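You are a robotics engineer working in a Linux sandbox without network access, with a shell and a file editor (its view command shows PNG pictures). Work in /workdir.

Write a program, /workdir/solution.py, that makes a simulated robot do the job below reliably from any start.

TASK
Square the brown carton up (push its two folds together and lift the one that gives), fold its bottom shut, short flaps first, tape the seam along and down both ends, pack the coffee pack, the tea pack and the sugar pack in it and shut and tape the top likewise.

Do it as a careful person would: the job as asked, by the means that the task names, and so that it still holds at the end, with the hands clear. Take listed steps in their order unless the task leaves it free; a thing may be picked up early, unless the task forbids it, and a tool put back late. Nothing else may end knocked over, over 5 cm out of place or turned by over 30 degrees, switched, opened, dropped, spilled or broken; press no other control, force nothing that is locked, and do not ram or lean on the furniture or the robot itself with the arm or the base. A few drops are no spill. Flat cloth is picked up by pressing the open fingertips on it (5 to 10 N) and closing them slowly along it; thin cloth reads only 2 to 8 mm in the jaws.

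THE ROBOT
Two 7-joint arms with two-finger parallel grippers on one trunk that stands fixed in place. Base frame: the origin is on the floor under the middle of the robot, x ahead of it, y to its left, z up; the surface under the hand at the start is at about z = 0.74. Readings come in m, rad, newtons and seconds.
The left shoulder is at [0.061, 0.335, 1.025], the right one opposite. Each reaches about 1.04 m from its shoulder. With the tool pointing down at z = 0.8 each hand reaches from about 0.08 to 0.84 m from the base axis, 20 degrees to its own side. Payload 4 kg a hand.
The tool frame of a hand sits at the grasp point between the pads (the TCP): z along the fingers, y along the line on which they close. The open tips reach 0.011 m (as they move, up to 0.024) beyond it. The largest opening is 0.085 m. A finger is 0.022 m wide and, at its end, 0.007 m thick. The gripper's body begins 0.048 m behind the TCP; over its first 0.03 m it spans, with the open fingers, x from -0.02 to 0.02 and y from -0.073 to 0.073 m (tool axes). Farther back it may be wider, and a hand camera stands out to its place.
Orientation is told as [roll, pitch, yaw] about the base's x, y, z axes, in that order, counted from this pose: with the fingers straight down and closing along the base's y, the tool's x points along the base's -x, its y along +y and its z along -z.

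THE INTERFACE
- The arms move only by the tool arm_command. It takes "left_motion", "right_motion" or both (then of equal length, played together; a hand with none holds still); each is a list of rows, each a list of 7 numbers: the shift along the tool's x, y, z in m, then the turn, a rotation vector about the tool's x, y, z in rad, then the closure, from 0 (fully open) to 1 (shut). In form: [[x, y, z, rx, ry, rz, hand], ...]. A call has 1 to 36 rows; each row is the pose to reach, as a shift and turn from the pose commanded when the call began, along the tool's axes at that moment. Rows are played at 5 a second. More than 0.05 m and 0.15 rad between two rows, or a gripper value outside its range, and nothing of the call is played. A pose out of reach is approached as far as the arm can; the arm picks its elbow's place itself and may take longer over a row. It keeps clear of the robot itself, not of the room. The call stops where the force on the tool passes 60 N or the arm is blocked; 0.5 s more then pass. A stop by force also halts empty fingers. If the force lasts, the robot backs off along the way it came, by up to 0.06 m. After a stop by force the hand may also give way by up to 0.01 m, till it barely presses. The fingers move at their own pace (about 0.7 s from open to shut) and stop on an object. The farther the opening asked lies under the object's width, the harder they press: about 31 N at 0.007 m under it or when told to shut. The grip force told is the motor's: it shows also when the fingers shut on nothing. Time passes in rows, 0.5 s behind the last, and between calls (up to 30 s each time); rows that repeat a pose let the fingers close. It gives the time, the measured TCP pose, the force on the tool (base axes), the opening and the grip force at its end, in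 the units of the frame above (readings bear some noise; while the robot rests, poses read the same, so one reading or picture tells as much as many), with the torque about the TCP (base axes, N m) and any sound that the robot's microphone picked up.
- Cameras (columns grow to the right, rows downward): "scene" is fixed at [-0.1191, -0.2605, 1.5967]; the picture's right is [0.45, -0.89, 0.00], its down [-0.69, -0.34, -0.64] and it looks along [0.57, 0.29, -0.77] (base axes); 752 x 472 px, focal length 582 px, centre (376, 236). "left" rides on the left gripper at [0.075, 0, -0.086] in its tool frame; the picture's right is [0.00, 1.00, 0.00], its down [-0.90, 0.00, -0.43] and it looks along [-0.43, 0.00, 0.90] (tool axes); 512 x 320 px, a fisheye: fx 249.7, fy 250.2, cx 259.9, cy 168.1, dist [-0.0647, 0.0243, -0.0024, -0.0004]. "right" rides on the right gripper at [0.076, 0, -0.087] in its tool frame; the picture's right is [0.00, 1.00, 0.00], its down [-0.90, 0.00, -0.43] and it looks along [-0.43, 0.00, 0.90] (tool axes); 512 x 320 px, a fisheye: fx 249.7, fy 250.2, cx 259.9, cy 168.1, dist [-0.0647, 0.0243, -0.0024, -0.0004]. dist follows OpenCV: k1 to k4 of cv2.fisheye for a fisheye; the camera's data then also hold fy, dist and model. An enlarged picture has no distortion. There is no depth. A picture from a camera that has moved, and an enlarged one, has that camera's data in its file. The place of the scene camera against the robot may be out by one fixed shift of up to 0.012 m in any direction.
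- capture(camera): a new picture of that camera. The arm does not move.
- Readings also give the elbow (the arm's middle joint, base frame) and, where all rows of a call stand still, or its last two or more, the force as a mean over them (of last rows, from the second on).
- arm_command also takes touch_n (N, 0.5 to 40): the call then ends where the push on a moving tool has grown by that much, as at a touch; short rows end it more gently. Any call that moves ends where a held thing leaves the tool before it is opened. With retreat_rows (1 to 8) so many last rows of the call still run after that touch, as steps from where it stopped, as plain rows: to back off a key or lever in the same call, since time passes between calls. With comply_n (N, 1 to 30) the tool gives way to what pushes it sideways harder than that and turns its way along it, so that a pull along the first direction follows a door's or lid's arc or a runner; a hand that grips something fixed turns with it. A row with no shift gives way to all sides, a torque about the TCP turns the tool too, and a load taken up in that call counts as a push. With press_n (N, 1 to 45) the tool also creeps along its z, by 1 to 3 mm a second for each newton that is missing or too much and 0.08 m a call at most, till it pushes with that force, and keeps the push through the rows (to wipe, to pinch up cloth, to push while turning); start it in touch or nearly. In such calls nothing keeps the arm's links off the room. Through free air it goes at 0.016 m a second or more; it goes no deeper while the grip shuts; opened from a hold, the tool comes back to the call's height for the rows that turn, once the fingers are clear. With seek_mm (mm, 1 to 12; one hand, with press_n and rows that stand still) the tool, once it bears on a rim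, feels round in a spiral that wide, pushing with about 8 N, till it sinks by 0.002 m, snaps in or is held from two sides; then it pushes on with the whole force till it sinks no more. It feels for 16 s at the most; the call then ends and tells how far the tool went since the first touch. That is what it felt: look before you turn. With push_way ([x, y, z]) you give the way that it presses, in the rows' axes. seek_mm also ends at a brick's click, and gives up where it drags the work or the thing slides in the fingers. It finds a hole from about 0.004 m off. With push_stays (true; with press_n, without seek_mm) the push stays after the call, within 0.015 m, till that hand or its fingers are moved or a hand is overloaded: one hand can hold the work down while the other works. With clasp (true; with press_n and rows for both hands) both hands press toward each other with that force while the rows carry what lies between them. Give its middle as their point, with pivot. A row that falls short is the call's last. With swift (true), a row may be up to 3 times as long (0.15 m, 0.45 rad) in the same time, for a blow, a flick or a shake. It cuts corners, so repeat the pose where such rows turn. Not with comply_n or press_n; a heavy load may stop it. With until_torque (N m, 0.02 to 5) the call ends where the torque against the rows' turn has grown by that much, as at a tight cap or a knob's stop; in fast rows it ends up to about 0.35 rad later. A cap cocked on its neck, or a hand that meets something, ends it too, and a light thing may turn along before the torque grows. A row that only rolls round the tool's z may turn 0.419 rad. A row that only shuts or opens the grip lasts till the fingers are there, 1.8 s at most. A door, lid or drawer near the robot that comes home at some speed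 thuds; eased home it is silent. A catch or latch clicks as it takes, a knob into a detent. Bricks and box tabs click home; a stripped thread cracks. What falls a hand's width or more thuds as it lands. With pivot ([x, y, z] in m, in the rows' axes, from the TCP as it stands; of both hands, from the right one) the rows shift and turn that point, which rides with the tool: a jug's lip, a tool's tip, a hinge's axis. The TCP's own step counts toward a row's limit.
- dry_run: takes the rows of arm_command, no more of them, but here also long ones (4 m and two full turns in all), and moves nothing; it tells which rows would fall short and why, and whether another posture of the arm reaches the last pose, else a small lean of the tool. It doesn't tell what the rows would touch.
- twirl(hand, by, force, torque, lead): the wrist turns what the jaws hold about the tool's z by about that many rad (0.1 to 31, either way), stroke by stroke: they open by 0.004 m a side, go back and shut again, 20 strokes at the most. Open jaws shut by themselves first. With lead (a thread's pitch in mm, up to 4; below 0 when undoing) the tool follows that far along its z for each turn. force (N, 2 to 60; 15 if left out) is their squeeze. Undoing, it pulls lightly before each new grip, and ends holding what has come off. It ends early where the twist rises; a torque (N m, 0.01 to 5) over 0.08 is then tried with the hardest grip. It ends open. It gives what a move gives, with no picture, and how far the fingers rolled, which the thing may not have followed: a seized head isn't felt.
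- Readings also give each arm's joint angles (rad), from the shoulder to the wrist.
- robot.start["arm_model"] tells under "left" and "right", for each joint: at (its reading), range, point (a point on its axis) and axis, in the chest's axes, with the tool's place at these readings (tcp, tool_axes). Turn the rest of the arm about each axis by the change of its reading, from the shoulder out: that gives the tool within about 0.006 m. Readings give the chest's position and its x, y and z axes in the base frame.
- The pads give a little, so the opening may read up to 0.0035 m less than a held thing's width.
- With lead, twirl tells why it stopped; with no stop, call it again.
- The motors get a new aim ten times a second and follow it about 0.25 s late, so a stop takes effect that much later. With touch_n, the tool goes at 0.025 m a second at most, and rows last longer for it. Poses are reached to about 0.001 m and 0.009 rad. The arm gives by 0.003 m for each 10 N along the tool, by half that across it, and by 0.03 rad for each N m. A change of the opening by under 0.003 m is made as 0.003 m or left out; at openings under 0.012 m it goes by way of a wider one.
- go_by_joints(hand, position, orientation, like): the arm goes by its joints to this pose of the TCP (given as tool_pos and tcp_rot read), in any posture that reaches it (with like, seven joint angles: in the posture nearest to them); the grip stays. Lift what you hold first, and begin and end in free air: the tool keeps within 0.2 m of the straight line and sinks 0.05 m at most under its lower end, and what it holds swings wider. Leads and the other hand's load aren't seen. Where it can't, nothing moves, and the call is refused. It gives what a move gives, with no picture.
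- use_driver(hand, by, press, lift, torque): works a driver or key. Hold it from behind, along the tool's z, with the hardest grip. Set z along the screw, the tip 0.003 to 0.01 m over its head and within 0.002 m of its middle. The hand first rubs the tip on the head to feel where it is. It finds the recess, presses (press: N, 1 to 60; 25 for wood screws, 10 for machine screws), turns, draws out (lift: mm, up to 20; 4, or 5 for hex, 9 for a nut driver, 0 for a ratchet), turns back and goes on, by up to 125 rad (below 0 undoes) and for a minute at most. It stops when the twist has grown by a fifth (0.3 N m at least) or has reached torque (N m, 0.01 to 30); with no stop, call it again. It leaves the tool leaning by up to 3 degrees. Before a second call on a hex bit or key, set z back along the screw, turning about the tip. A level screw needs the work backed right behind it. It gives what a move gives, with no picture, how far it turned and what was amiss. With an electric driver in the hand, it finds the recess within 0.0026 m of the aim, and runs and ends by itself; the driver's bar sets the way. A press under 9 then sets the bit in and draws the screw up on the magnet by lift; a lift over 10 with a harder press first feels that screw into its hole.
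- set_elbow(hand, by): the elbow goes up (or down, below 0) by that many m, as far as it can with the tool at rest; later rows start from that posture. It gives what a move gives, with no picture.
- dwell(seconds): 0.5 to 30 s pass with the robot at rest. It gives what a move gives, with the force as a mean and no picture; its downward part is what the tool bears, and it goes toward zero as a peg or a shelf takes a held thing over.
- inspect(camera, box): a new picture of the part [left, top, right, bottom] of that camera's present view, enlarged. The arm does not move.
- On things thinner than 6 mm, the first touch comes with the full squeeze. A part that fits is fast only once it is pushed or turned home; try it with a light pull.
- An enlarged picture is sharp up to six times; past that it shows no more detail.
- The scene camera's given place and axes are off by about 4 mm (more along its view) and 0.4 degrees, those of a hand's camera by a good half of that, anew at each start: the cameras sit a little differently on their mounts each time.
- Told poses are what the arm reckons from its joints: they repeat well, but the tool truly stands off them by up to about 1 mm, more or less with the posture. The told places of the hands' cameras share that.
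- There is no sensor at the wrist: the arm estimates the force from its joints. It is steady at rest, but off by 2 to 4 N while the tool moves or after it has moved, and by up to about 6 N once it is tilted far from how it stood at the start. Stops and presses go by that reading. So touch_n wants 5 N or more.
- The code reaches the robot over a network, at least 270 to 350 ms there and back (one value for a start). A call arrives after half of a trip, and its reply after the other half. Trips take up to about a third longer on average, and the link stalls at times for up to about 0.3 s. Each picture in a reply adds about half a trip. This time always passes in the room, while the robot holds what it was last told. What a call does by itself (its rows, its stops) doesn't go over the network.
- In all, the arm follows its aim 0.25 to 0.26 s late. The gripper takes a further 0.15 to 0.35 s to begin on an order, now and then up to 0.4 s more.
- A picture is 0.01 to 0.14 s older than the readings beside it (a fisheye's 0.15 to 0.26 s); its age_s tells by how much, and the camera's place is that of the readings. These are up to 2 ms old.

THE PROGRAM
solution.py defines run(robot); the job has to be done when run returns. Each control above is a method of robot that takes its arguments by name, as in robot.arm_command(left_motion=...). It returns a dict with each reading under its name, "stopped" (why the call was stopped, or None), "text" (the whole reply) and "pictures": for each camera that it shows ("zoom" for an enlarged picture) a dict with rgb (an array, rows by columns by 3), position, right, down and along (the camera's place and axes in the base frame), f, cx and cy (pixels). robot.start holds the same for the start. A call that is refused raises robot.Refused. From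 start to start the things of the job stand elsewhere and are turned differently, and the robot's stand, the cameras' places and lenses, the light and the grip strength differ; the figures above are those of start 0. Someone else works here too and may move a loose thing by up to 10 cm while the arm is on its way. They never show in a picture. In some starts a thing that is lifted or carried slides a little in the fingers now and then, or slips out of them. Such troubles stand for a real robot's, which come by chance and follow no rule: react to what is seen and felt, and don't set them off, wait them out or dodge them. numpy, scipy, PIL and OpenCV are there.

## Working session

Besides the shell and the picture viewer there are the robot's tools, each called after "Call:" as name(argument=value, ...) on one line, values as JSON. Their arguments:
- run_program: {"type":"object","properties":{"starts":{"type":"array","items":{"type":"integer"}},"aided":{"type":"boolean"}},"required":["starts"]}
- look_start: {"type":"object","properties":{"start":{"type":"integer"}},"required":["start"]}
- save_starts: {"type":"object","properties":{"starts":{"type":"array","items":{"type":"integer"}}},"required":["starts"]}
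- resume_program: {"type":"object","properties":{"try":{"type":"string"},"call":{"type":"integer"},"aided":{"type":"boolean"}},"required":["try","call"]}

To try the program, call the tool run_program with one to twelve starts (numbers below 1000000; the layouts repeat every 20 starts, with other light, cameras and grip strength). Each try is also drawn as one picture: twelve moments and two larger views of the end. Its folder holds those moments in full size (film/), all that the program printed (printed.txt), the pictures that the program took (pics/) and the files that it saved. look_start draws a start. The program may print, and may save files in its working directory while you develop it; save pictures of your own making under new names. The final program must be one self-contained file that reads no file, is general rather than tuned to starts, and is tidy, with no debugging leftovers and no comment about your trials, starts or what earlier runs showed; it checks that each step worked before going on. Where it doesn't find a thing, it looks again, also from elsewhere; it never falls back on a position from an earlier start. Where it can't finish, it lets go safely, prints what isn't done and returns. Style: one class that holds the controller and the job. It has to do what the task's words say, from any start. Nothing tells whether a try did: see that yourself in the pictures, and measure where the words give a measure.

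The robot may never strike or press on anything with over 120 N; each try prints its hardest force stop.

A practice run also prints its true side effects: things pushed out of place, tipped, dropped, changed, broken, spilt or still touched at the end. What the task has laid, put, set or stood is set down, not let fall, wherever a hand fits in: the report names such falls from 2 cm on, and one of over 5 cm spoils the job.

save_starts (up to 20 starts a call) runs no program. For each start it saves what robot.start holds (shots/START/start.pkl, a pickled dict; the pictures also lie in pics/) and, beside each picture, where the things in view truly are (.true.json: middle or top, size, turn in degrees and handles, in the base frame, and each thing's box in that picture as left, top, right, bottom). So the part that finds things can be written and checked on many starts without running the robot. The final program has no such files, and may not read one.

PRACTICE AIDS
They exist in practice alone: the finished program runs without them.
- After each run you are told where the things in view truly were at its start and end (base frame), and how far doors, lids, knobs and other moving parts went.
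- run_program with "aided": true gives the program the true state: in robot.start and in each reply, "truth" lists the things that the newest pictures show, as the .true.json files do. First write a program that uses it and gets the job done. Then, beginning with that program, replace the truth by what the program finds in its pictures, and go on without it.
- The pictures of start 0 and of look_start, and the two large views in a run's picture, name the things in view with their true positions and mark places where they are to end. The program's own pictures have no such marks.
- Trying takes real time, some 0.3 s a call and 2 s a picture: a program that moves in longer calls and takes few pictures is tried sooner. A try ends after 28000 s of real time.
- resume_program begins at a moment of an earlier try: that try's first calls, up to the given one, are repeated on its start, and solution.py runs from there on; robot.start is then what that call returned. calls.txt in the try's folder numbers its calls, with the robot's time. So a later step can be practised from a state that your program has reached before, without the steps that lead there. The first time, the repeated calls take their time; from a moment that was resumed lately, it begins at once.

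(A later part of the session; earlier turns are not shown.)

```bash
cd /workdir; sed -n 1,420p src/main.py
```

```text
"""Square up a flat carton, shut and tape its bottom, pack it, and shut and tape its top.

All seeing is done with the two hand cameras, by fitting the outlines of things to their colours.
A pose of a hand is (position, axes) or (position, axes, opening); a place on the table is (x, y, yaw).
"""
import re

import cv2
import numpy as np
from scipy.spatial.transform import Rotation

X, Y, Z = np.eye(3)
rad = np.radians
HANDS = ("left", "right")
SIDE = {"left": 1.0, "right": -1.0}
DOWN = np.diag([-1.0, 1.0, -1.0])
TABLE = 0.74
CLEAR = TABLE + 0.35                    # above this height the hands travel freely

LONG, SHORT = 0.1018, 0.0718            # from the carton's middle to the middle of its end and side walls
BOARD, FLAP = 0.0035, 0.07
BOTTOM_RIM, TOP_RIM = 0.173, 0.1045     # height of the upper creases: standing on the top flaps, and on the bottom
PACKS = {"coffee": ("red", (0.090, 0.052, 0.040)),
         "tea": ("green", (0.085, 0.050, 0.038)),
         "sugar": ("yellow", (0.088, 0.054, 0.032))}

HUB_RADIUS, HANDLE_WIDTH = 0.036, 0.022
GRIP_FROM_HUB = np.array([-0.070, -0.0265, 0.030])    # in the axes of the gun as it lies, from the table up
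HANDLE_END = np.array([-0.156, 0.0265, 0.028])        # likewise, where it lies plate up
HUB = np.array([0.070, -0.0265, -0.028])              # these three in the axes of the hand that holds it
ROLLER = np.array([0.177, 0.0325, 0.001])
GUN_CORNERS = np.array([[0.19, 0.04, 0.03], [0.18, 0.0, 0.03], [0.1, -0.075, 0.03]])

COLOURS = {"red": (2, 15, 0.16, 0.06), "brown": (31, 8, 0.24, 0.06),    # hue, its spread, least saturation and value
           "yellow": (46, 9.5, 0.24, 0.3), "green": (125, 55, 0.085, 0.06)}
CELL = 0.005
GRID = np.dstack([*np.meshgrid(0.1 + CELL * np.arange(180), -0.9 + CELL * np.arange(300), indexing="ij"),
                  np.full((180, 300), TABLE)])


class Failed(Exception):
    """A step could not be done."""


class Slipped(Failed):
    """What a hand held is no longer in it."""


def vec(*a):
    return np.array(a, float)


def unit(v):
    return v / np.linalg.norm(v)


def turn(axis, angle):
    x, y, z = unit(np.asarray(axis, float))
    k = np.array([[0, -z, y], [z, 0, -x], [-y, x, 0]])
    return np.eye(3) + np.sin(angle) * k + (1 - np.cos(angle)) * k @ k


def rotvec(matrix):
    return Rotation.from_matrix(matrix).as_rotvec()


def heading(yaw):
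    return vec(np.cos(yaw), np.sin(yaw), 0)


def wrap(angle, period=np.pi):
    return (angle + period / 2) % period - period / 2


def on_table(place, offset=(0, 0, 0)):
    """A point given in the axes of a place on the table."""
    return vec(place[0], place[1], TABLE) + np.asarray(offset) @ turn(Z, place[2]).T


def axes(z, x):
    """Tool axes with the fingers along z and the camera on the side x."""
    z = unit(z)
    x = unit(x - z * (x @ z))
    return np.column_stack([x, np.cross(z, x), z])


def leaning(out, degrees, camera):
    """Axes of a hand that points down and leans toward `out`."""
    return axes(-Z * np.cos(rad(degrees)) - out * np.sin(rad(degrees)), camera)


def tip_at(point, R, opening, edge=0.0):
    """The pose with the fingertips at a point: their middle, their edge on the camera's side (1) or the other (-1)."""
    length = np.interp(opening, [0, 0.02, 0.035, 0.05, 0.07, 0.085], [0.024, 0.0235, 0.0225, 0.0205, 0.016, 0.011])
    return point - 0.011 * edge * R[:, 0] - length * R[:, 2], R, opening


def moved(pose, by):
    return (pose[0] + by, *pose[1:])


def closure(opening):
    return float(np.clip(1 - opening / 0.085, 0, 1))


def cuboid(low, high, step=0.012):
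    """Points along the edges of a block, each with the normals of the two faces that meet there."""
    low, high, rows = vec(*low), vec(*high), []
    for k in range(3):
        i, j = (k + 1) % 3, (k + 2) % 3
        count = round((high[k] - low[k]) / step)
        for n in range(count):
            for a, b in ((-1, -1), (-1, 1), (1, -1), (1, 1)):
                share = np.zeros(3)
                share[[k, i, j]] = (n + 0.5) / count, a > 0, b > 0
                rows.append([low + share * (high - low), a * np.eye(3)[i], b * np.eye(3)[j]])
    return np.array(rows)


def block(length, width, height, floor=0.0, step=0.012):
    return cuboid((-length / 2, -width / 2, floor), (length / 2, width / 2, floor + height), step)


def ring(radius, height):
    return np.array([[radius * d + height * Z, d, d] for d in map(heading, np.arange(24) * np.pi / 12)])


def gun_outline(upturned):
    """The red parts of the lying tape gun that show from above, about its hub."""
    if upturned:
        hub = ring(HUB_RADIUS, 0.05)
        return np.vstack([hub[hub[:, 0, 1] < -0.017], cuboid((-0.191, 0.0155, 0.004), (-0.081, 0.0375, 0.034))])
    handle = cuboid((-0.191, -0.0375, 0.013), (-0.059, -0.0155, 0.045))
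    return np.vstack([ring(HUB_RADIUS, 0.058), handle[handle[:, 0, 0] < -0.066]])


def tube_outline(degrees):
    """The carton lying on its front wall, opened by this angle, about the middle of that wall."""
    c, s = np.cos(rad(degrees)), np.sin(rad(degrees))
    shear = np.array([[1, 0, 0], [0, 1, -c], [0, 0, s]])
    edges = block(0.241, 0.2 + 2 * BOARD * s, 0.14 + 2 * BOARD * s)
    normals = edges[:, 1:] @ np.linalg.inv(shear)
    return np.concatenate([edges[:, :1] @ shear.T, normals / np.linalg.norm(normals, axis=2, keepdims=True)], 1)


def walls_outline(rim, skew=0.0):
    """The foot and the corners of the standing carton, its seam along x and its end walls this far out of square."""
    edges = block(2 * LONG, 2 * SHORT, rim)
    edges[:, 0, 0] += skew * edges[:, 0, 1]
    return edges[edges[:, 0, 2] < rim - 0.001]


def sample(view, image, points):
    """What an image of a fisheye view holds at a two-dimensional array of points in the room."""
    d = points - view["position"]
    x, y, z = d @ view["right"], d @ view["down"], d @ view["along"]
    r = np.hypot(x, y) + 1e-9
    angle = np.arctan2(r, z)
    scale = angle * np.polyval([*view["dist"][::-1], 1], angle * angle) / r
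    u, v = view["cx"] + view["f"] * x * scale, view["cy"] + view["fy"] * y * scale
    return cv2.remap(image, u.astype(np.float32), v.astype(np.float32), cv2.INTER_LINEAR)


def tint(view, colour, fill=0.0):
    """From 0 to 1, how surely each pixel has a colour; `fill` closes labels of about that half width."""
    hue, spread, palest, darkest = COLOURS[colour]
    h, s, v = np.moveaxis(cv2.cvtColor(view["colour"], cv2.COLOR_RGB2HSV), 2, 0)
    image = (np.clip((spread - abs(wrap(h - hue, 360))) / 3 + 0.5, 0, 1) * np.clip(1.5 * s / palest - 1, 0, 1)
             * np.clip(1.5 * v / darkest - 1, 0, 1)).astype(np.float32)
    size = 2 * int(fill * view["f"] / (view["position"][2] - TABLE)) + 1
    return cv2.morphologyEx(image, cv2.MORPH_CLOSE, cv2.getStructuringElement(cv2.MORPH_ELLIPSE, (size, size)))


def agreement(view, image, outline, places, reach):
    """For each place, the share of the silhouette that has the colour just inside it and not just outside."""
    c, s = np.cos(places[:, 2:]), np.sin(places[:, 2:])
    points, a, b = (np.stack([c * v[:, 0] - s * v[:, 1], s * v[:, 0] + c * v[:, 1], 0 * c + v[:, 2]], -1)
                    for v in outline.swapaxes(0, 1))
    points += np.c_[places[:, :2], np.full(len(places), TABLE)][:, None]
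    sight = view["position"] - points
    shows = (((a * sight).sum(-1) > 0) != ((b * sight).sum(-1) > 0)) | (outline[:, 1] == outline[:, 2]).all(1)
    out = 0.7 * reach * (a + b)
    contrast = sample(view, image, points - out) - sample(view, image, points + out)
    return (shows * contrast).sum(1) / np.maximum(shows.sum(1), 1)


def fit(views, images, outline, guess, span, swing):
    """The place within span and swing of a guess where an outline suits the images best, and how well."""
    size = np.hypot(*outline[:, 0, :2].T).max()
    place, step = vec(*guess), span / 3
    shifts, turns = 3, int(np.ceil(swing * size / step))
    while step > 0.0003:
        grid = np.mgrid[-shifts:shifts + 1, -shifts:shifts + 1, -turns:turns + 1].reshape(3, -1).T
        places = place + grid * vec(step, step, step / size)
        scores = sum(agreement(v, i, outline, places, max(1.2 * step, 0.002)) for v, i in zip(views, images))
        place = places[scores >= scores.max() - 0.004].mean(0) if step < span / 4 else places[scores.argmax()]
        step, shifts, turns = step / 2, 2, 2
    return place, max(agreement(v, i, outline, place[None], 0.004)[0] for v, i in zip(views, images))


def patch(place, low, high):
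    """The cells of the table's map under a rectangle given in the axes of a place."""
    local = (GRID - on_table(place)) @ turn(Z, place[2])
    return ((local[..., :2] >= low) & (local[..., :2] <= high)).all(-1)


def distance_to(cells):
    """For each cell of the map the distance to these cells, below zero within them."""
    outside, inside = (cv2.distanceTransform(m.astype(np.uint8), cv2.DIST_L2, 5) for m in (~cells, cells))
    return CELL * (np.minimum(outside, 1000) - inside)


def lookup(chart, points):
    cell = np.round((np.asarray(points)[..., :2] - GRID[0, 0, :2]) / CELL).astype(int)
    return chart[np.clip(cell[..., 0], 0, chart.shape[0] - 1), np.clip(cell[..., 1], 0, chart.shape[1] - 1)]


class CartonPacker:
    def __init__(self, robot):
        self.robot = robot
        self.now = dict(robot.start)
        self.model = robot.start["arm_model"]
        self.chest = vec(*robot.start["chest position"])
        self.p, self.R = {}, {}
        self.g = {hand: self.opening(hand) for hand in HANDS}
        self.held = dict.fromkeys(HANDS, 0.0)           # the width of what each hand holds
        self.clasping = False
        self.heard = []
        self.cast = dict.fromkeys(HANDS, np.ones(3))    # the colour cast of each camera
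        self.places = {}                                # where each thing was last seen or put
        self.stances = {}                               # each pack's length, width and height as it stands, and its floor
        self.fallen = set()                             # the packs that may not be lying flat on the table
        self.bench = self.room = self.tall = None       # maps: the table top, its free part, what stands up on it
        self.spot = self.gun_home = self.slide_path = self.views = self.seat = None
        self.upturned = False                           # whether the gun was last seen lying plate up
        self.slid = np.zeros(3)                         # how far the gun's hub has moved since it was gripped
        self.strips = [False, False]                    # whether a whole strip was laid from each end of the seam
        for hand in HANDS:
            self.resync(hand)

    # ---- the arms

    def call(self, control, **args):
        reply = getattr(self.robot, control)(**args)
        self.now.update(reply)
        return reply

    def measured(self, hand):
        return vec(*self.now[hand + "_tool_pos"]), Rotation.from_euler("xyz", self.now[hand + "_tcp_rot"]).as_matrix() @ DOWN

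    def resync(self, hand):
        self.p[hand], self.R[hand] = self.measured(hand)

    def opening(self, hand):
        return self.now[hand + "_gripper_width"]

    def force(self, hand):
        return vec(*self.now[hand + "_force"])

    def from_shoulder(self, hand, point):
        """The level way from a shoulder to a point."""
        return (point - self.chest - self.model[hand]["point"][1]) * vec(1, 1, 0)

    def lean_to_reach(self, hand, point):
        """The turn that leans an upright hand toward its shoulder as far as a distant point needs."""
        way = self.from_shoulder(hand, point)
        return turn(np.cross(way, Z), rad(np.interp(np.linalg.norm(way), [0.64, 0.8], [0, 20])))

    def forward(self, hand, q):
        """The tool's pose at these joint angles, and a point on each joint's axis with its direction."""
        m = self.model[hand]
        R, t, points, spins = np.eye(3), self.chest, [], []
        for axis, point, at, angle in zip(m["axis"], np.array(m["point"]), m["at"], q):
            points.append(R @ point + t)
            spins.append(R @ axis)
            step = turn(axis, angle - at)
            R, t = R @ step, t + R @ (point - step @ point)
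        return R @ m["tcp"] + t, R @ np.array(m["tool_axes"]).T, np.array(points), np.array(spins)

    def inverse(self, hand, pose, q, rounds):
        """Joint angles near q for a pose, elbow up and out, and how far they miss it."""
        low, high = np.array(self.model[hand]["range"]).T
        for k in range(rounds):
            at, facing, points, spins = self.forward(hand, q)
            miss = np.r_[pose[0] - at, 0.3 * rotvec(pose[1] @ facing.T)]
            jacobian = np.vstack([np.cross(spins, at - points).T, 0.3 * spins.T])
            solver = jacobian.T @ np.linalg.inv(jacobian @ jacobian.T + 1e-4 * np.eye(6))
            step = solver @ miss
            if k < rounds - 5:
                wish = -3 * ((2 * q - low - high) / (high - low)) ** 11
                wish[:3] += np.cross(spins[:3], points[3] - points[:3]) @ vec(0, 0.5 * SIDE[hand], 4)
                step += 0.15 * (np.eye(7) - solver @ jacobian) @ wish
            q = np.clip(q + step * min(1, 0.4 / (abs(step).max() + 1e-9)), low, high)
        return q, np.linalg.norm(miss)

    def posture(self, hand, poses):
        """The joint angles from which a list of poses is followed most comfortably, and their cost."""
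        m = self.model[hand]
        low, high = np.array(m["range"]).T
        wrist = self.from_shoulder(hand, poses[0][0] - 0.309 * poses[0][1][:, 2])
        swing = np.arctan2(wrist[1], wrist[0]) * np.sign(m["axis"][0][2])
        found = []
        for forearm in (0, 1.4, -1.4):
            for roll in (-1.6, 1.6):
                first = q = self.inverse(hand, poses[0], vec(swing, 0.5, 0, 1.4, forearm, 1.2, roll), 40)[0]
                costs = []
                for pose in poses:
                    q, miss = self.inverse(hand, pose, q, 12)
                    tight = np.maximum(0, 0.6 - np.minimum(q - low, high - q))
                    costs.append(100 * miss + 3 * tight @ tight + 0.1 * (abs(q[2]) + abs(q[4]))
                                 + (q[1] < -0.3) + 0.5 * (q[5] < 0))
                found.append((first, max(costs)))
        return min(found, key=lambda f: f[1])

    def overhead(self, hand, pose):
        """A pose above the given one, clear of everything and within easy reach."""
        way = self.from_shoulder(hand, pose[0] - 0.309 * pose[1][:, 2])
        p = pose[0] - unit(way) * max(0, np.linalg.norm(way) - 0.55)
        return vec(p[0], p[1], max(p[2], CLEAR)), pose[1]

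    def rise(self, *hands):
        low = [hand for hand in hands if self.p[hand][2] < CLEAR - 0.01]
        if low:
            self.follow({hand: [self.overhead(hand, (self.p[hand], self.R[hand]))] for hand in low})

    def approach(self, routes):
        """Bring hands from above to the first pose of their routes, in postures that suit the rest."""
        self.rise(*routes)
        for hand, route in routes.items():
            p, R = self.overhead(hand, route[0])
            q = self.posture(hand, [(p, R), *route])[0]
            try:
                reply = self.call("go_by_joints", hand=hand, position=p.tolist(), like=q.tolist(),
                                  orientation=Rotation.from_matrix(R @ DOWN).as_euler("xyz").tolist())
            except self.robot.Refused:
                start, at = vec(*self.now[hand + "_joint angles"]), self.p[hand]
                self.move(hand, *((at + s * (p - at), self.forward(hand, start + s * (q - start))[1])
                                  for s in np.arange(1, 8) / 8), (p, R))
                continue
            if reply["stopped"]:
                self.resync(hand)
                raise Failed(f"the {hand} arm was stopped: {reply['stopped']}")
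            self.p[hand], self.R[hand] = p, R
        self.follow({hand: route[:1] for hand, route in routes.items()})

    def follow(self, poses, speed=0.2, spin=0.6, **options):
        """Lead hands together through lists of poses, at so many m and rad a second; tell if a touch ended it."""
        rows = {hand: [] for hand in poses}
        last = {hand: (self.p[hand], self.R[hand], self.g[hand]) for hand in poses}
        for group in zip(*poses.values()):
            legs = {}
            for hand, pose in zip(poses, group):
                p, R, g = last[hand]
                last[hand] = (pose[0], pose[1], pose[2] if len(pose) > 2 else g)
                legs[hand] = (p, R, pose[0] - p, rotvec(pose[1] @ R.T))
            seconds = max(max(np.linalg.norm(shift) / speed, np.linalg.norm(w) / spin) for _, _, shift, w in legs.values())
            count = max(1, int(np.ceil(5 * seconds - 1e-6)))
            for hand, (p, R, shift, w) in legs.items():
                rows[hand] += [(p + shift * s, Rotation.from_rotvec(w * s).as_matrix() @ R, last[hand][2])
                               for s in np.arange(1, count + 1) / count]
        played, touched = self.play({hand: r[:36] for hand, r in rows.items()}, options)
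        rest = {hand: r[played:] for hand, r in rows.items() if r[played:]}
        return self.follow(rest, speed, spin, **options) if rest and not touched else touched

    def play(self, rows, options):
        """Send one call's rows; tell how many were played and if a touch ended them."""
        motions = {hand + "_motion": [[*(p - self.p[hand]) @ self.R[hand], *rotvec(self.R[hand].T @ R), closure(opening)]
                                      for p, R, opening in r] for hand, r in rows.items()}
        reply = self.call("arm_command", **{name: np.array(m).tolist() for name, m in motions.items()}, **options)
        stop = reply["stopped"] or ""
        self.heard += re.findall(r"rip|snap", " ".join(re.findall(r"heard: .*", reply["text"])))
        for hand, r in rows.items():
            self.p[hand], self.R[hand], self.g[hand] = r[-1]
            if stop or "press_n" in options or hand + " hand out of reach" in reply["text"]:
                self.resync(hand)
        for hand in HANDS:
            if self.opening(hand) < self.held[hand] - 0.006:
                self.held[hand] = 0.0
                raise Slipped(f"the {hand} hand lost what it held")
        if "left the tool" in stop:
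            return int(re.search(r"row (\d+)", stop).group(1)) - 1, False
        if stop and "touch_n" not in options:
            raise Failed(stop)
        return 36, bool(stop)

    def move(self, hand, *poses, **options):
        return self.follow({hand: poses}, **options)

    def both(self, poses, **options):
        return self.follow({hand: poses(hand) for hand in HANDS}, **options)

    def shift(self, hand, by, **options):
        return self.move(hand, (self.p[hand] + by, self.R[hand]), **options)

    def spread(self, apart, up, **options):
        self.both(lambda h: [(self.p[h] + apart * SIDE[h] * Y + up * Z, self.R[h])], **options)

    def jaws(self, hand, opening):
        self.move(hand, (self.p[hand], self.R[hand], opening))

    def grip(self, hand, width):
        """Close on a thing of that width; tell if it is there."""
        self.jaws(hand, width - 0.012)
        if abs(self.opening(hand) - width + 0.001) < 0.004:
            self.held[hand] = width
        return bool(self.held[hand])

    def release(self, hand, opening):
        self.held[hand] = 0.0
        self.jaws(hand, opening)

    def stand_aside(self, hand):
        self.approach({hand: [(vec(0.38, 0.33 * SIDE[hand], CLEAR + 0.02), axes(-Z, SIDE[hand] * Y), 0.085)]})

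    # ---- seeing

    def look(self, hand):
        return self.balanced(dict(self.call("capture", camera=hand)["pictures"][hand], hand=hand))

    def balanced(self, view):
```

```bash
cd /workdir; sed -n 420,860p src/main.py
```

```text
    def balanced(self, view):
        rgb = cv2.GaussianBlur(view["rgb"].astype(np.float32), (0, 0), 0.6) + 2
        return dict(view, colour=(rgb / (255 * self.cast[view["hand"]])).astype(np.float32))

    def look_from(self, x, left, right, lean=0):
        """A view from each hand, both turned toward the middle."""
        self.approach({hand: [(vec(x, y, CLEAR + 0.05 - 0.004 * lean), leaning(SIDE[hand] * Y, lean, SIDE[hand] * Y), 0.085)]
                       for hand, y in zip(HANDS, (left, right))})
        return [self.look(hand) for hand in HANDS]

    def look_at(self, place):
        return self.look_from(min(place[0], 0.53), max(place[1] + 0.2, -0.02), min(place[1] - 0.2, 0.02), 10)

    def sweep(self, x, wider=0.0):
        return self.look_from(x, 0.32 + wider, -0.24 - wider) + self.look_from(x, 0.06, -0.52 - wider)

    def footprint(self, name, margin=0.0):
        """The cells of the map that a thing covers."""
        place = self.places[name]
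        if name == "gun":
            parts = [((-0.191, -0.04), (0, -0.014)), ((0, -0.075), (0.122, 0))]
            cells = np.linalg.norm(GRID - on_table(place), axis=2) < 0.055
        else:
            half = vec(*PACKS[name][1][:2]) / 2 if name in PACKS else vec(0.121, 0.171)
            parts, cells = [(-half, half)], False
        for low, high in parts:
            cells = cells | patch(place, low, high)
        return distance_to(cells) <= margin

    def best_place(self, views, colour, outline, width, area, swing=np.pi / 2, fill=0.0):
        """Try an outline on the patches of its colour that are about this wide; the best place and its score."""
        images = [tint(view, colour, fill) for view in views]
        seen = np.max([sample(v, i, GRID + outline[:, 0, 2].max() * Z) for v, i in zip(views, images)], 0) * area
        peak = cv2.GaussianBlur(seen, (0, 0), 0.4 * width / CELL) - cv2.GaussianBlur(seen, (0, 0), 1.2 * width / CELL)
        tops = np.argwhere((peak == cv2.dilate(peak, np.ones((9, 9), np.uint8))) & (peak > 0.08))
        fits = [fit(views, images, outline, (*GRID[i, j, :2], 0), 0.018 + 0.12 * width, swing)
                for i, j in sorted(tops, key=lambda top: -peak[top[0], top[1]])[:4]]
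        place, score = max(fits, key=lambda f: f[1], default=(np.zeros(3), 0))
        return vec(place[0], place[1], wrap(place[2], 2 * swing)), score

    def best_stance(self, name, views, area):
        """The best place, score and stance of a pack; one that fell may be on its side, its end or another pack."""
        colour, (length, width, height) = PACKS[name]
        stances = [(length, width, height, 0), (length, height, width, 0), (height, width, length, 0), (length, width, height, 0.04)]
        area = area & ~self.footprint("gun", 0.03) & (np.linalg.norm(self.from_shoulder("left", GRID), axis=2) < 0.9)
        return max(((*self.best_place(views, colour, block(*stance), 0.05, area, fill=0.025), stance)
                    for stance in stances[:4 if name in self.fallen else 1]), key=lambda f: f[1])

    def find(self, name, views, within=True):
        """Note where the flat carton, the gun or a pack shows in these views, within some cells of the map; tell if it does."""
        area = self.bench & within
        if name == "gun":
            for self.upturned in (False, True):
                place, score = self.best_place(views, "red", gun_outline(self.upturned), 0.07, area, np.pi)
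                found = score > 0.7
                if found:
                    break
        elif name in PACKS:
            place, score, self.stances[name] = self.best_stance(name, views, area)
            found = score > (0.55 if len(views) == 1 else 0.42)
        else:
            place, score = self.best_place(views, "brown", block(0.241, 0.339, 0.006, step=0.02), 0.24, area)
            found = score > 0.5
        if found:
            self.places[name] = place
        return found

    def look_closely(self, hand, name):
        """Find a thing under a hand; against glare, look again from a little to either side."""
        if self.find(name, [self.look(hand)]):
            return True
        p, R, views = self.p[hand], self.R[hand], []
        for aside in (0.05, -0.05):
            self.move(hand, (p + 0.07 * Z, R), (p + 0.07 * Z + aside * R[:, 1], R))
            views.append(self.look(hand))
        self.move(hand, (p + 0.07 * Z, R), (p, R))
        return self.find(name, views)

    def search(self, name):
        """Look for a thing all over the table, from its middle, then farther out, then nearer."""
        if not any(self.find(name, self.sweep(x, wider)) for x, wider in ((0.45, 0.05), (0.54, 0.12), (0.36, 0.12))):
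            raise Failed(f"the {name} is nowhere to be seen")

    def find_carton(self, rim, yaw):
        """The place of the standing carton, expected at the work spot with this yaw, and the views of it."""
        def rated(place, skew, masks, reach):
            return sum(agreement(view, mask, walls_outline(rim, skew), place[None], reach)[0] for view, mask in zip(views, masks))

        def refined(skew):
            better = fit(views, soft, walls_outline(rim, skew), place, 0.018, 0.1)[0]
            return rated(better, skew, soft, 0.002), tuple(better)

        guess = vec(*self.spot[:2], yaw)
        for aside in (0, -0.07, 0.07):
            views = self.look_at(guess + aside * X)
            images = [tint(view, "brown") for view in views]
            soft = [cv2.GaussianBlur(image, (0, 0), 1.6) for image in images]
            place = fit(views, images, walls_outline(rim), guess, 0.024, 0.12)[0]
            if rated(place, 0, images, 0.004) < 1.15:
                guesses = guess + np.mgrid[-1:2, -1:2, 0:2].reshape(3, -1).T * vec(0.08, 0.08, np.pi / 2)
                place = max([place, *(fit(views, images, walls_outline(rim), g, 0.045, np.pi / 4)[0] for g in guesses)],
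                            key=lambda p: rated(p, 0, images, 0.004))
            if rated(place, 0, images, 0.004) > 0.9:
                x, y, turned = max(map(refined, np.linspace(-0.05, 0.05, 5)))[1]
                return vec(x, y, yaw + wrap(turned - yaw)), views
        raise Failed("the carton does not stand as it should")

    def survey(self):
        """Map the table top and find the things on it."""
        views = self.sweep(0.45)
        for hand in HANDS:
            pixels = np.vstack([sample(v, v["rgb"], GRID[40:130, 60:240]).reshape(-1, 3) for v in views if v["hand"] == hand])
            low, high = pixels.min(1), pixels.max(1)
            grey = pixels[(high < 248) & (low > 70) & (low > 0.8 * high)].astype(float)
            if len(grey):
                self.cast[hand] = np.median(grey / grey.mean(1, keepdims=True), 0)
        views = [self.balanced(view) for view in views]
        red, green, blue = np.moveaxis([sample(view, view["colour"], GRID) for view in views], 3, 0)
        light = (red + green + blue) / 3
        step = np.log((light[:, 2:72] + 0.02) / (light[:, :70] + 0.02)) * (light[:, :70] > 0.02)
        edge = GRID[np.median(step[:, :, 60:220], axis=2).sum(0).argmax() + 1, 0, 0]
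        stone = (red - blue < 0.028 * (red + blue + 0.02)) & (light > 0.17) & (green < 1.1 * red + 0.03)
        stone = np.any([cv2.morphologyEx(s.astype(np.uint8), cv2.MORPH_OPEN, np.ones((5, 5), np.uint8)) for s in stone], 0)
        stone &= GRID[..., 0] > edge
        columns = GRID[0, stone[GRID[:, 0, 0] < edge + 0.45].sum(0) > 30, 1]
        if len(columns) < 20:
            raise Failed("the table top is not to be seen")
        self.bench = (GRID[..., 0] > edge) & (GRID[..., 1] >= columns.min()) & (GRID[..., 1] <= columns.max())
        for name in ("flat carton", "gun", *PACKS):
            if not self.find(name, views):
                self.search(name)
            stone |= self.footprint(name, 0.005 if name == "flat carton" else 0.025)
        self.room = cv2.morphologyEx(stone.astype(np.uint8), cv2.MORPH_CLOSE, np.ones((7, 7), np.uint8)).astype(bool) & self.bench
        self.tall = ~self.room & (GRID[..., 0] > edge + 0.25) & (GRID[..., 1] < columns.max() - 0.03)

    # ---- making room

    def choose_spot(self):
        """Choose where the carton will stand: within reach of both arms, clear of the edge, the gun and what stands behind."""
        beside_gun = GRID[self.footprint("gun")][:, 1].max() + 0.3
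        x = max(0.45, GRID[self.bench][:, 0].min() + 0.125)
        for _ in range(2):
            y = max(beside_gun, 0.383 - np.sqrt(0.655 ** 2 - (x - 0.06) ** 2))
            behind = GRID[self.tall & (abs(GRID[..., 1] - y + 0.05) < 0.15)][:, 0].min(initial=1.0)
            x = max(min(x, behind - 0.22), 0.39)
        self.spot = vec(x, y, TABLE)

    def flat_goal(self):
        return vec(self.spot[0], self.spot[1] - 0.07, 0)

    def plan_slide(self):
        """Places through which the flat carton gets to the work spot without touching the gun or what stands behind."""
        start, goal = self.places["flat carton"], self.flat_goal()
        gap = distance_to(self.tall | self.footprint("gun"))
        rim, edge = block(0.242, 0.342, 0, step=0.02)[:, 0], GRID[self.bench][:, 0].min()
        paths = []
        for dx, dy, share in np.mgrid[-3:4, -3:4, 0:3].reshape(3, -1).T:
            via = vec(*(start + goal)[:2] / 2 + 0.025 * vec(dx, dy), start[2] * share / 2)
            paths.append(np.vstack([np.linspace(start, via, 7), np.linspace(via, goal, 7)[1:]]))

        def cost(path):
            near = np.maximum(0, 0.02 - lookup(gap, [on_table(place, rim) for place in path]))
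            steps = np.diff(path, axis=0) * vec(1, 1, 0.15)
            return (300 * (near.max(1) ** 2).sum() + np.linalg.norm(steps, axis=1).sum()
                    + np.maximum(0, edge + 0.11 - path[:, 0]).sum())
        self.slide_path = min(paths, key=cost)

    def trouble(self, name):
        """For each cell of the map, how badly a pack would stand there: above zero where it must not."""
        ahead, beside = GRID[..., 0] - self.spot[0], GRID[..., 1] - self.spot[1]
        needed = ((abs(ahead) < 0.12) & (beside < 0.14)) | (beside < 0.04)
        for place in self.slide_path:
            needed |= patch(place, (-0.121, -0.171), (0.121, 0.171))
        reach = np.linalg.norm(self.from_shoulder("left", GRID), axis=2)
        lacks = [0.06 - distance_to(needed), reach - 0.68, 0.2 - reach]
        lacks += [0.105 - np.linalg.norm(GRID - on_table(self.places[other]), axis=2) for other in PACKS if other != name]
        return np.max(lacks, 0)

    def gap_to_others(self, name):
        return distance_to(np.any([self.footprint(other) for other in PACKS if other != name], 0))

    def finger_room(self, name):
        """How far the other packs are from where the fingers come down beside this one."""
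        return lookup(self.gap_to_others(name), on_table(self.places[name], [(0, -0.04, 0), (0, 0.04, 0)])).min()

    def parking(self, name):
        """The errand that takes a pack where it is in nobody's way and easy to take again."""
        inside = cv2.erode(distance_to(~self.room), np.ones((9, 1), np.uint8))
        cost = (30 * np.maximum(0, self.trouble(name) + 0.01) + 10 * np.maximum(0, 0.035 - inside)
                + 10 * np.maximum(0, 0.09 - distance_to(self.tall))
                + 0.1 * np.linalg.norm(GRID - on_table(self.places[name]), axis=2))
        offsets = (-0.012, 0.012) if self.in_carton(name) else (0,)
        return vec(*GRID.reshape(-1, 3)[cost.argmin(), :2], 0), 0.0, [(end, offset) for end in (0, np.pi) for offset in offsets]

    def make_room(self):
        """Choose the work spot and move the packs that are in the way."""
        self.gun_home = self.places["gun"]
        self.choose_spot()
        self.plan_slide()
        self.stand_aside("right")
        for _ in range(6):
            astray = [name for name in PACKS if lookup(self.trouble(name), self.places[name]) > 0]
            if not astray:
                return
            self.carry(max(astray, key=self.finger_room), self.parking)

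    # ---- the packs

    def carton_cells(self):
        """The cells of the map that the open carton covers, once it stands ready for the packs."""
        if "carton" not in self.places:
            return np.zeros_like(self.bench)
        return patch(self.places["carton"], (-LONG, -SHORT), (LONG, SHORT))

    def in_carton(self, name):
        return bool(lookup(self.carton_cells(), self.places[name]))

    def flat(self, name):
        return self.stances[name][:3] == PACKS[name][1]

    def headroom(self):
        """For each cell of the map, the distance to the carton's walls or to what stands behind."""
        return np.minimum(distance_to(self.tall), abs(distance_to(self.carton_cells())))

    def pack_route(self, name, target, landing, choices):
        """Poses of the left hand: over a pack, gripping it, on the way, and setting it down at the height `landing`.

        Each choice tells how far the camera's side ends turned from the target, and how far toward that side the grip is.
        A pack that stands on its side or end is set down so tilted that it comes to lie flat.
        """
        place, (length, width, height, floor) = self.places[name], self.stances[name]
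        lean, room = self.lean_to_reach("left", on_table(place)), self.headroom()
        air = 0.2 if lookup(distance_to(self.carton_cells()), np.linspace(place, target)).min() < 0.08 else 0.07
        up, tilt = max(height - 0.005, 0.035), 0 if self.flat(name) else rad(43)
        landing += up * np.cos(tilt) + min(length, width) / 2 * np.sin(tilt)
        routes = []
        for facing in (place[2], place[2] + np.pi):
            first = lean @ axes(-Z, heading(facing))
            pitch = turn(Y, np.arcsin(first[2, 0]))
            for end, offset in choices:
                a = on_table(place, (floor + 2 * BOARD * self.in_carton(name) + up) * Z) + offset * heading(facing)
                b = on_table(target, landing * Z) + offset * heading(target[2] + end)
                cramped = np.maximum(0, vec(0.065, 0.04, 0.04) - lookup(room, a + np.outer((0, 0.04, 0.08), heading(facing)))).sum()
                for swing in (target[2] + end - facing) % (2 * np.pi) - vec(0, 2 * np.pi):
                    way = [(vec(*(a + s * (b - a))[:2], a[2] + air), axes(-Z, heading(facing + s * swing)) @ pitch)
                           for s in (0.25, 0.5, 0.75, 1)]
                    last = axes(-Z, heading(facing + swing)) @ turn(X if length > width else Y, tilt) @ pitch
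                    route = [(a - 0.13 * first[:, 2], first), (a, first), (a + air * Z, first), *way, (b, last)]
                    if abs(swing) < 1.5 * np.pi:
                        routes.append((self.posture("left", route)[1] + 50 * cramped + 0.05 * abs(swing), route))
        return min(routes, key=lambda r: r[0])[1]

    def strayed(self, name):
        """Look at a pack from close above; how far it is from where it was expected, or None if that is much."""
        expected, stance = self.places[name], self.stances[name]
        if not self.look_closely("left", name):
            return self.search(name)
        off = vec(*(self.places[name] - expected)[:2], wrap(self.places[name][2] - expected[2]))
        return off if (abs(off) < (0.012, 0.012, 0.15)).all() and self.stances[name] == stance else None

    def take(self, name, route):
        """Grip a pack at the beginning of a route; tell if it is held."""
        width = self.stances[name][1]
        opening = width + (0.012 if self.in_carton(name) else 0.02)
        self.approach({"left": [route[0] + (opening,), *route[1:]]})
        off = self.strayed(name)
        if off is None:
            return False
        route[:3] = [(p + vec(*off[:2], 0), turn(Z, off[2]) @ R) for p, R in route[:3]]
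        if not self.move("left", *route[:2], touch_n=12) and self.grip("left", width):
            return True
        self.release("left", opening)
        self.move("left", route[0], speed=0.1)
        if self.strayed(name) is not None:
            self.nudge(name)
        return False

    def nudge(self, name):
        """Press on a pack that the jaws cannot get at, and slide it toward the carton's middle line or toward more room."""
        def pressing(share, up):
            """The fingertips swing about the knuckles, which stay over the goal."""
            R = self.lean_to_reach("left", top) @ axes((share - 1) * by - 0.09 * Z, camera)
            return tip_at(top + share * by + up * Z, R, 0.0)

        top = on_table(self.places[name], sum(self.stances[name][2:]) * Z)
        if self.in_carton(name):
            frame = turn(Z, self.places["carton"][2])
            inward = (on_table(self.places["carton"]) - top) @ frame
            by, camera = frame @ (inward * vec(0.25, 1, 0)), frame[:, 0] * np.copysign(1, inward[0])
        else:
            room = np.minimum(self.headroom(), 0.03 + self.gap_to_others(name))
            camera = max(map(heading, np.arange(16) * np.pi / 8), key=lambda way: lookup(room, top + np.outer((0.02, 0.04), way)).sum())
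            by = 0.03 * camera
        self.approach({"left": [pressing(0.5, 0.15), pressing(0.5, 0), pressing(1.5, 0)]})
        if self.move("left", pressing(0.5, -0.02), touch_n=6):
            up = self.p["left"][2] - pressing(0.5, 0)[0][2] - 0.003
            self.move("left", *(pressing(share, up) for share in np.linspace(0.5, 1.55, 5)), speed=0.02)
        self.shift("left", 0.15 * Z, speed=0.1)
        self.fallen.add(name)

    def put(self, name, route):
        """Carry the held pack along a route and let go as it touches down at its end."""
        p, R = route[-1]
        self.move("left", *route[2:-1], speed=0.15)
        self.move("left", moved(route[-1], 0.025 * Z), speed=0.1)
        self.move("left", moved(route[-1], -0.025 * Z), touch_n=6)
        if self.flat(name) and abs(self.p["left"][2] - p[2]) < 0.022:
            self.fallen.discard(name)
        else:
            self.fallen.add(name)
        self.release("left", self.stances[name][1] + 0.01)
        if not self.flat(name):
            self.shift("left", -0.06 * R[:, 2], speed=0.05)
        self.move("left", (vec(*self.p["left"][:2], route[-2][0][2]), R), speed=0.1)
        self.places[name], self.stances[name] = vec(p[0], p[1], wrap(np.arctan2(R[1, 0], R[0, 0]))), (*PACKS[name][1], 0)

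    def look_for_fallen(self, name):
        """Find a pack that got away, in the carton or on the table."""
        self.fallen.add(name)
        self.shift("left", max(0, TABLE + 0.24 - self.p["left"][2]) * Z, speed=0.1)
        if "carton" in self.places:
            self.approach({"left": [(on_table(self.places["carton"], vec(-0.04, 0, 0.25)), axes(-Z, Y), 0.085)]})
            if self.find(name, [self.look("left")], self.carton_cells()):
                return
        self.search(name)

    def carry(self, name, errand):
        """Take a pack on an errand; if it lies awkwardly, lay it flat on a free spot first."""
        for _ in range(16):
            reach = np.linalg.norm(self.from_shoulder("left", on_table(self.places[name])))
            doing = errand if self.flat(name) and reach < 0.69 and not self.in_carton(name) else self.parking
            route = self.pack_route(name, *doing(name))
            try:
                if self.take(name, route):
                    self.put(name, route)
                    if doing == errand and name not in self.fallen:
                        return
            except Slipped:
                print(f"The {name} slipped out of the hand; looking for it.")
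                self.look_for_fallen(name)
        raise Failed(f"the {name} could not be carried")

    def berth(self, name):
        """The errand that lays a pack in the open carton: two end to end on its floor, the third across their joint."""
        along, floor, camera, offset = {"coffee": (0.047, 0, np.pi, 0.011), "tea": (-0.049, 0, 0, 0.013),
                                        "sugar": (-0.006, 0.04, 0, -0.012)}[name]
        carton = self.places["carton"]
        return vec(*on_table(carton, along * X)[:2], carton[2]), 2 * BOARD + floor, [(camera, offset)]

    def stow(self, name):
        """Carry a pack into the carton; tell if it shows there."""
        self.places["carton"] = self.settle(TOP_RIM, np.pi / 2)
        self.stand_aside("right")
        self.carry(name, self.berth)
        view = self.look("left")
        self.places["carton"] = self.find_carton(TOP_RIM, np.pi / 2)[0]
        target, floor, _ = self.berth(name)
        if fit([view], [tint(view, PACKS[name][0], 0.025)], block(*PACKS[name][1], floor), target, 0.018, 0.2)[1] > 0.3:
            return True
        self.look_for_fallen(name)
        return False

    def fill(self):
        for name in PACKS:
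            if not any(self.stow(name) for _ in range(3)):
                raise Failed(f"the {name} is not to be seen in the carton")

    # ---- the carton

    def slide_flat(self):
        """Press the flat carton with both hands and slide it along the planned path."""
        def pressing(hand, height, path):
            points = [on_table(place, vec(0, 0.11 * SIDE[hand], height)) for place in path]
            farthest = max(points, key=lambda p: np.linalg.norm(self.from_shoulder(hand, p)))
            R = self.lean_to_reach(hand, farthest) @ axes(-Z, SIDE[hand] * Y)
            return [tip_at(point, R, 0.0) for point in points]
        path = self.slide_path
        self.approach({h: pressing(h, 0.08, path[:1]) + pressing(h, 0, path) for h in HANDS})
        self.both(lambda h: pressing(h, 0.025, path)[:1])
        height = {}
        for hand in HANDS:
            if not self.move(hand, pressing(hand, -0.003, path)[0], speed=0.01, touch_n=7):
                return
            height[hand] = self.p[hand][2] - pressing(hand, 0, path)[0][0][2] - 0.0025
        self.both(lambda h: pressing(h, height[h], path), speed=0.05)
        self.spread(0, 0.04)

    def line_up(self):
        """Bring the flat carton to the work spot, its folds to the left and right; the place of its front wall."""
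        for _ in range(5):
            if not self.find("flat carton", self.look_at(self.places["flat carton"])):
                self.search("flat carton")
            place = self.places["flat carton"]
            if (abs(place - self.flat_goal()) < (0.012, 0.012, 0.035)).all():
                return vec(*on_table(place, 0.07 * Y)[:2], place[2])
            self.plan_slide()
            self.slide_flat()
        raise Failed("the flat carton could not be slid to a free spot")

    def open_out(self, place, opened, higher):
        """Push the folds together and lift the right one, then bend the carton past square so that it stays."""
        left = heading(place[2] + np.pi / 2)
        level = dict.fromkeys(HANDS, 0.0)

        def slant(degrees):
            return Z * np.sin(rad(degrees)) - left * np.cos(rad(degrees))

        def right_fold(angle):
            return on_table(place, vec(0, -0.1, BOARD)) + 0.14 * slant(angle)

        def tips(hand, angle, inward=0.0, up=0.0):
            """The edges of the fingertips against a fold."""
            if hand == "left":
                lean = np.interp(angle, [40, 105], [7, 32])
                height = 0.0006 + 0.022 * np.sin(rad(lean))
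                off = BOARD * np.sin(rad(min(angle, 90))) + (height - BOARD) * np.tan(rad(max(angle - 90, 0)))
                point = on_table(place, vec(0, 0.1 + off, height))
            else:
                lean = np.interp(angle, [50, 90], [20, 0])
                point = right_fold(angle) + (0.0005 - np.interp(angle, [6, 12, 30, 60, 100], [0, 0.001, 0.002, 0.003, 0.005])) * Z
            out = SIDE[hand] * left
            return tip_at(point - inward * out + (up + level[hand]) * Z, leaning(out, lean, out), 0.05, -1)

        def astride(angle, back=-0.002, opening=0.04):
            """The right jaws astride the right fold, a fingertip on each of its walls."""
            lean = min(62, 90 - angle / 2)
            R = leaning(-left, lean, heading(place[2]))
            corner = right_fold(angle) + BOARD / np.sin(rad(angle / 2)) * slant(angle / 2)
            lower = corner - 0.04 * np.sin(rad(lean)) / np.sin(rad(angle)) * slant(angle)
            return tip_at(lower + 0.02 * slant(180 - lean) - back * R[:, 2], R, opening)

        hands = HANDS if opened < 30 else ("left",)
        self.approach({h: [tips(h, 2, -0.016, 0.08), tips(h, 2), tips(h, 90)] for h in hands})
        self.follow({h: [tips(h, 2, -0.016, 0.012)] for h in hands}, speed=0.1)
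        for hand, above_table in zip(hands, (0.0006, 0.0014 + higher)):
            if not self.move(hand, tips(hand, 2, -0.016, -0.008), speed=0.01, touch_n=6):
                return
            level[hand] = self.p[hand][2] + above_table - tips(hand, 2)[0][2]
            self.move(hand, tips(hand, 2, -0.016, 0.001))
        if level["left"] > 0.002 or level["right"] > 0.003 + higher:
            return
```

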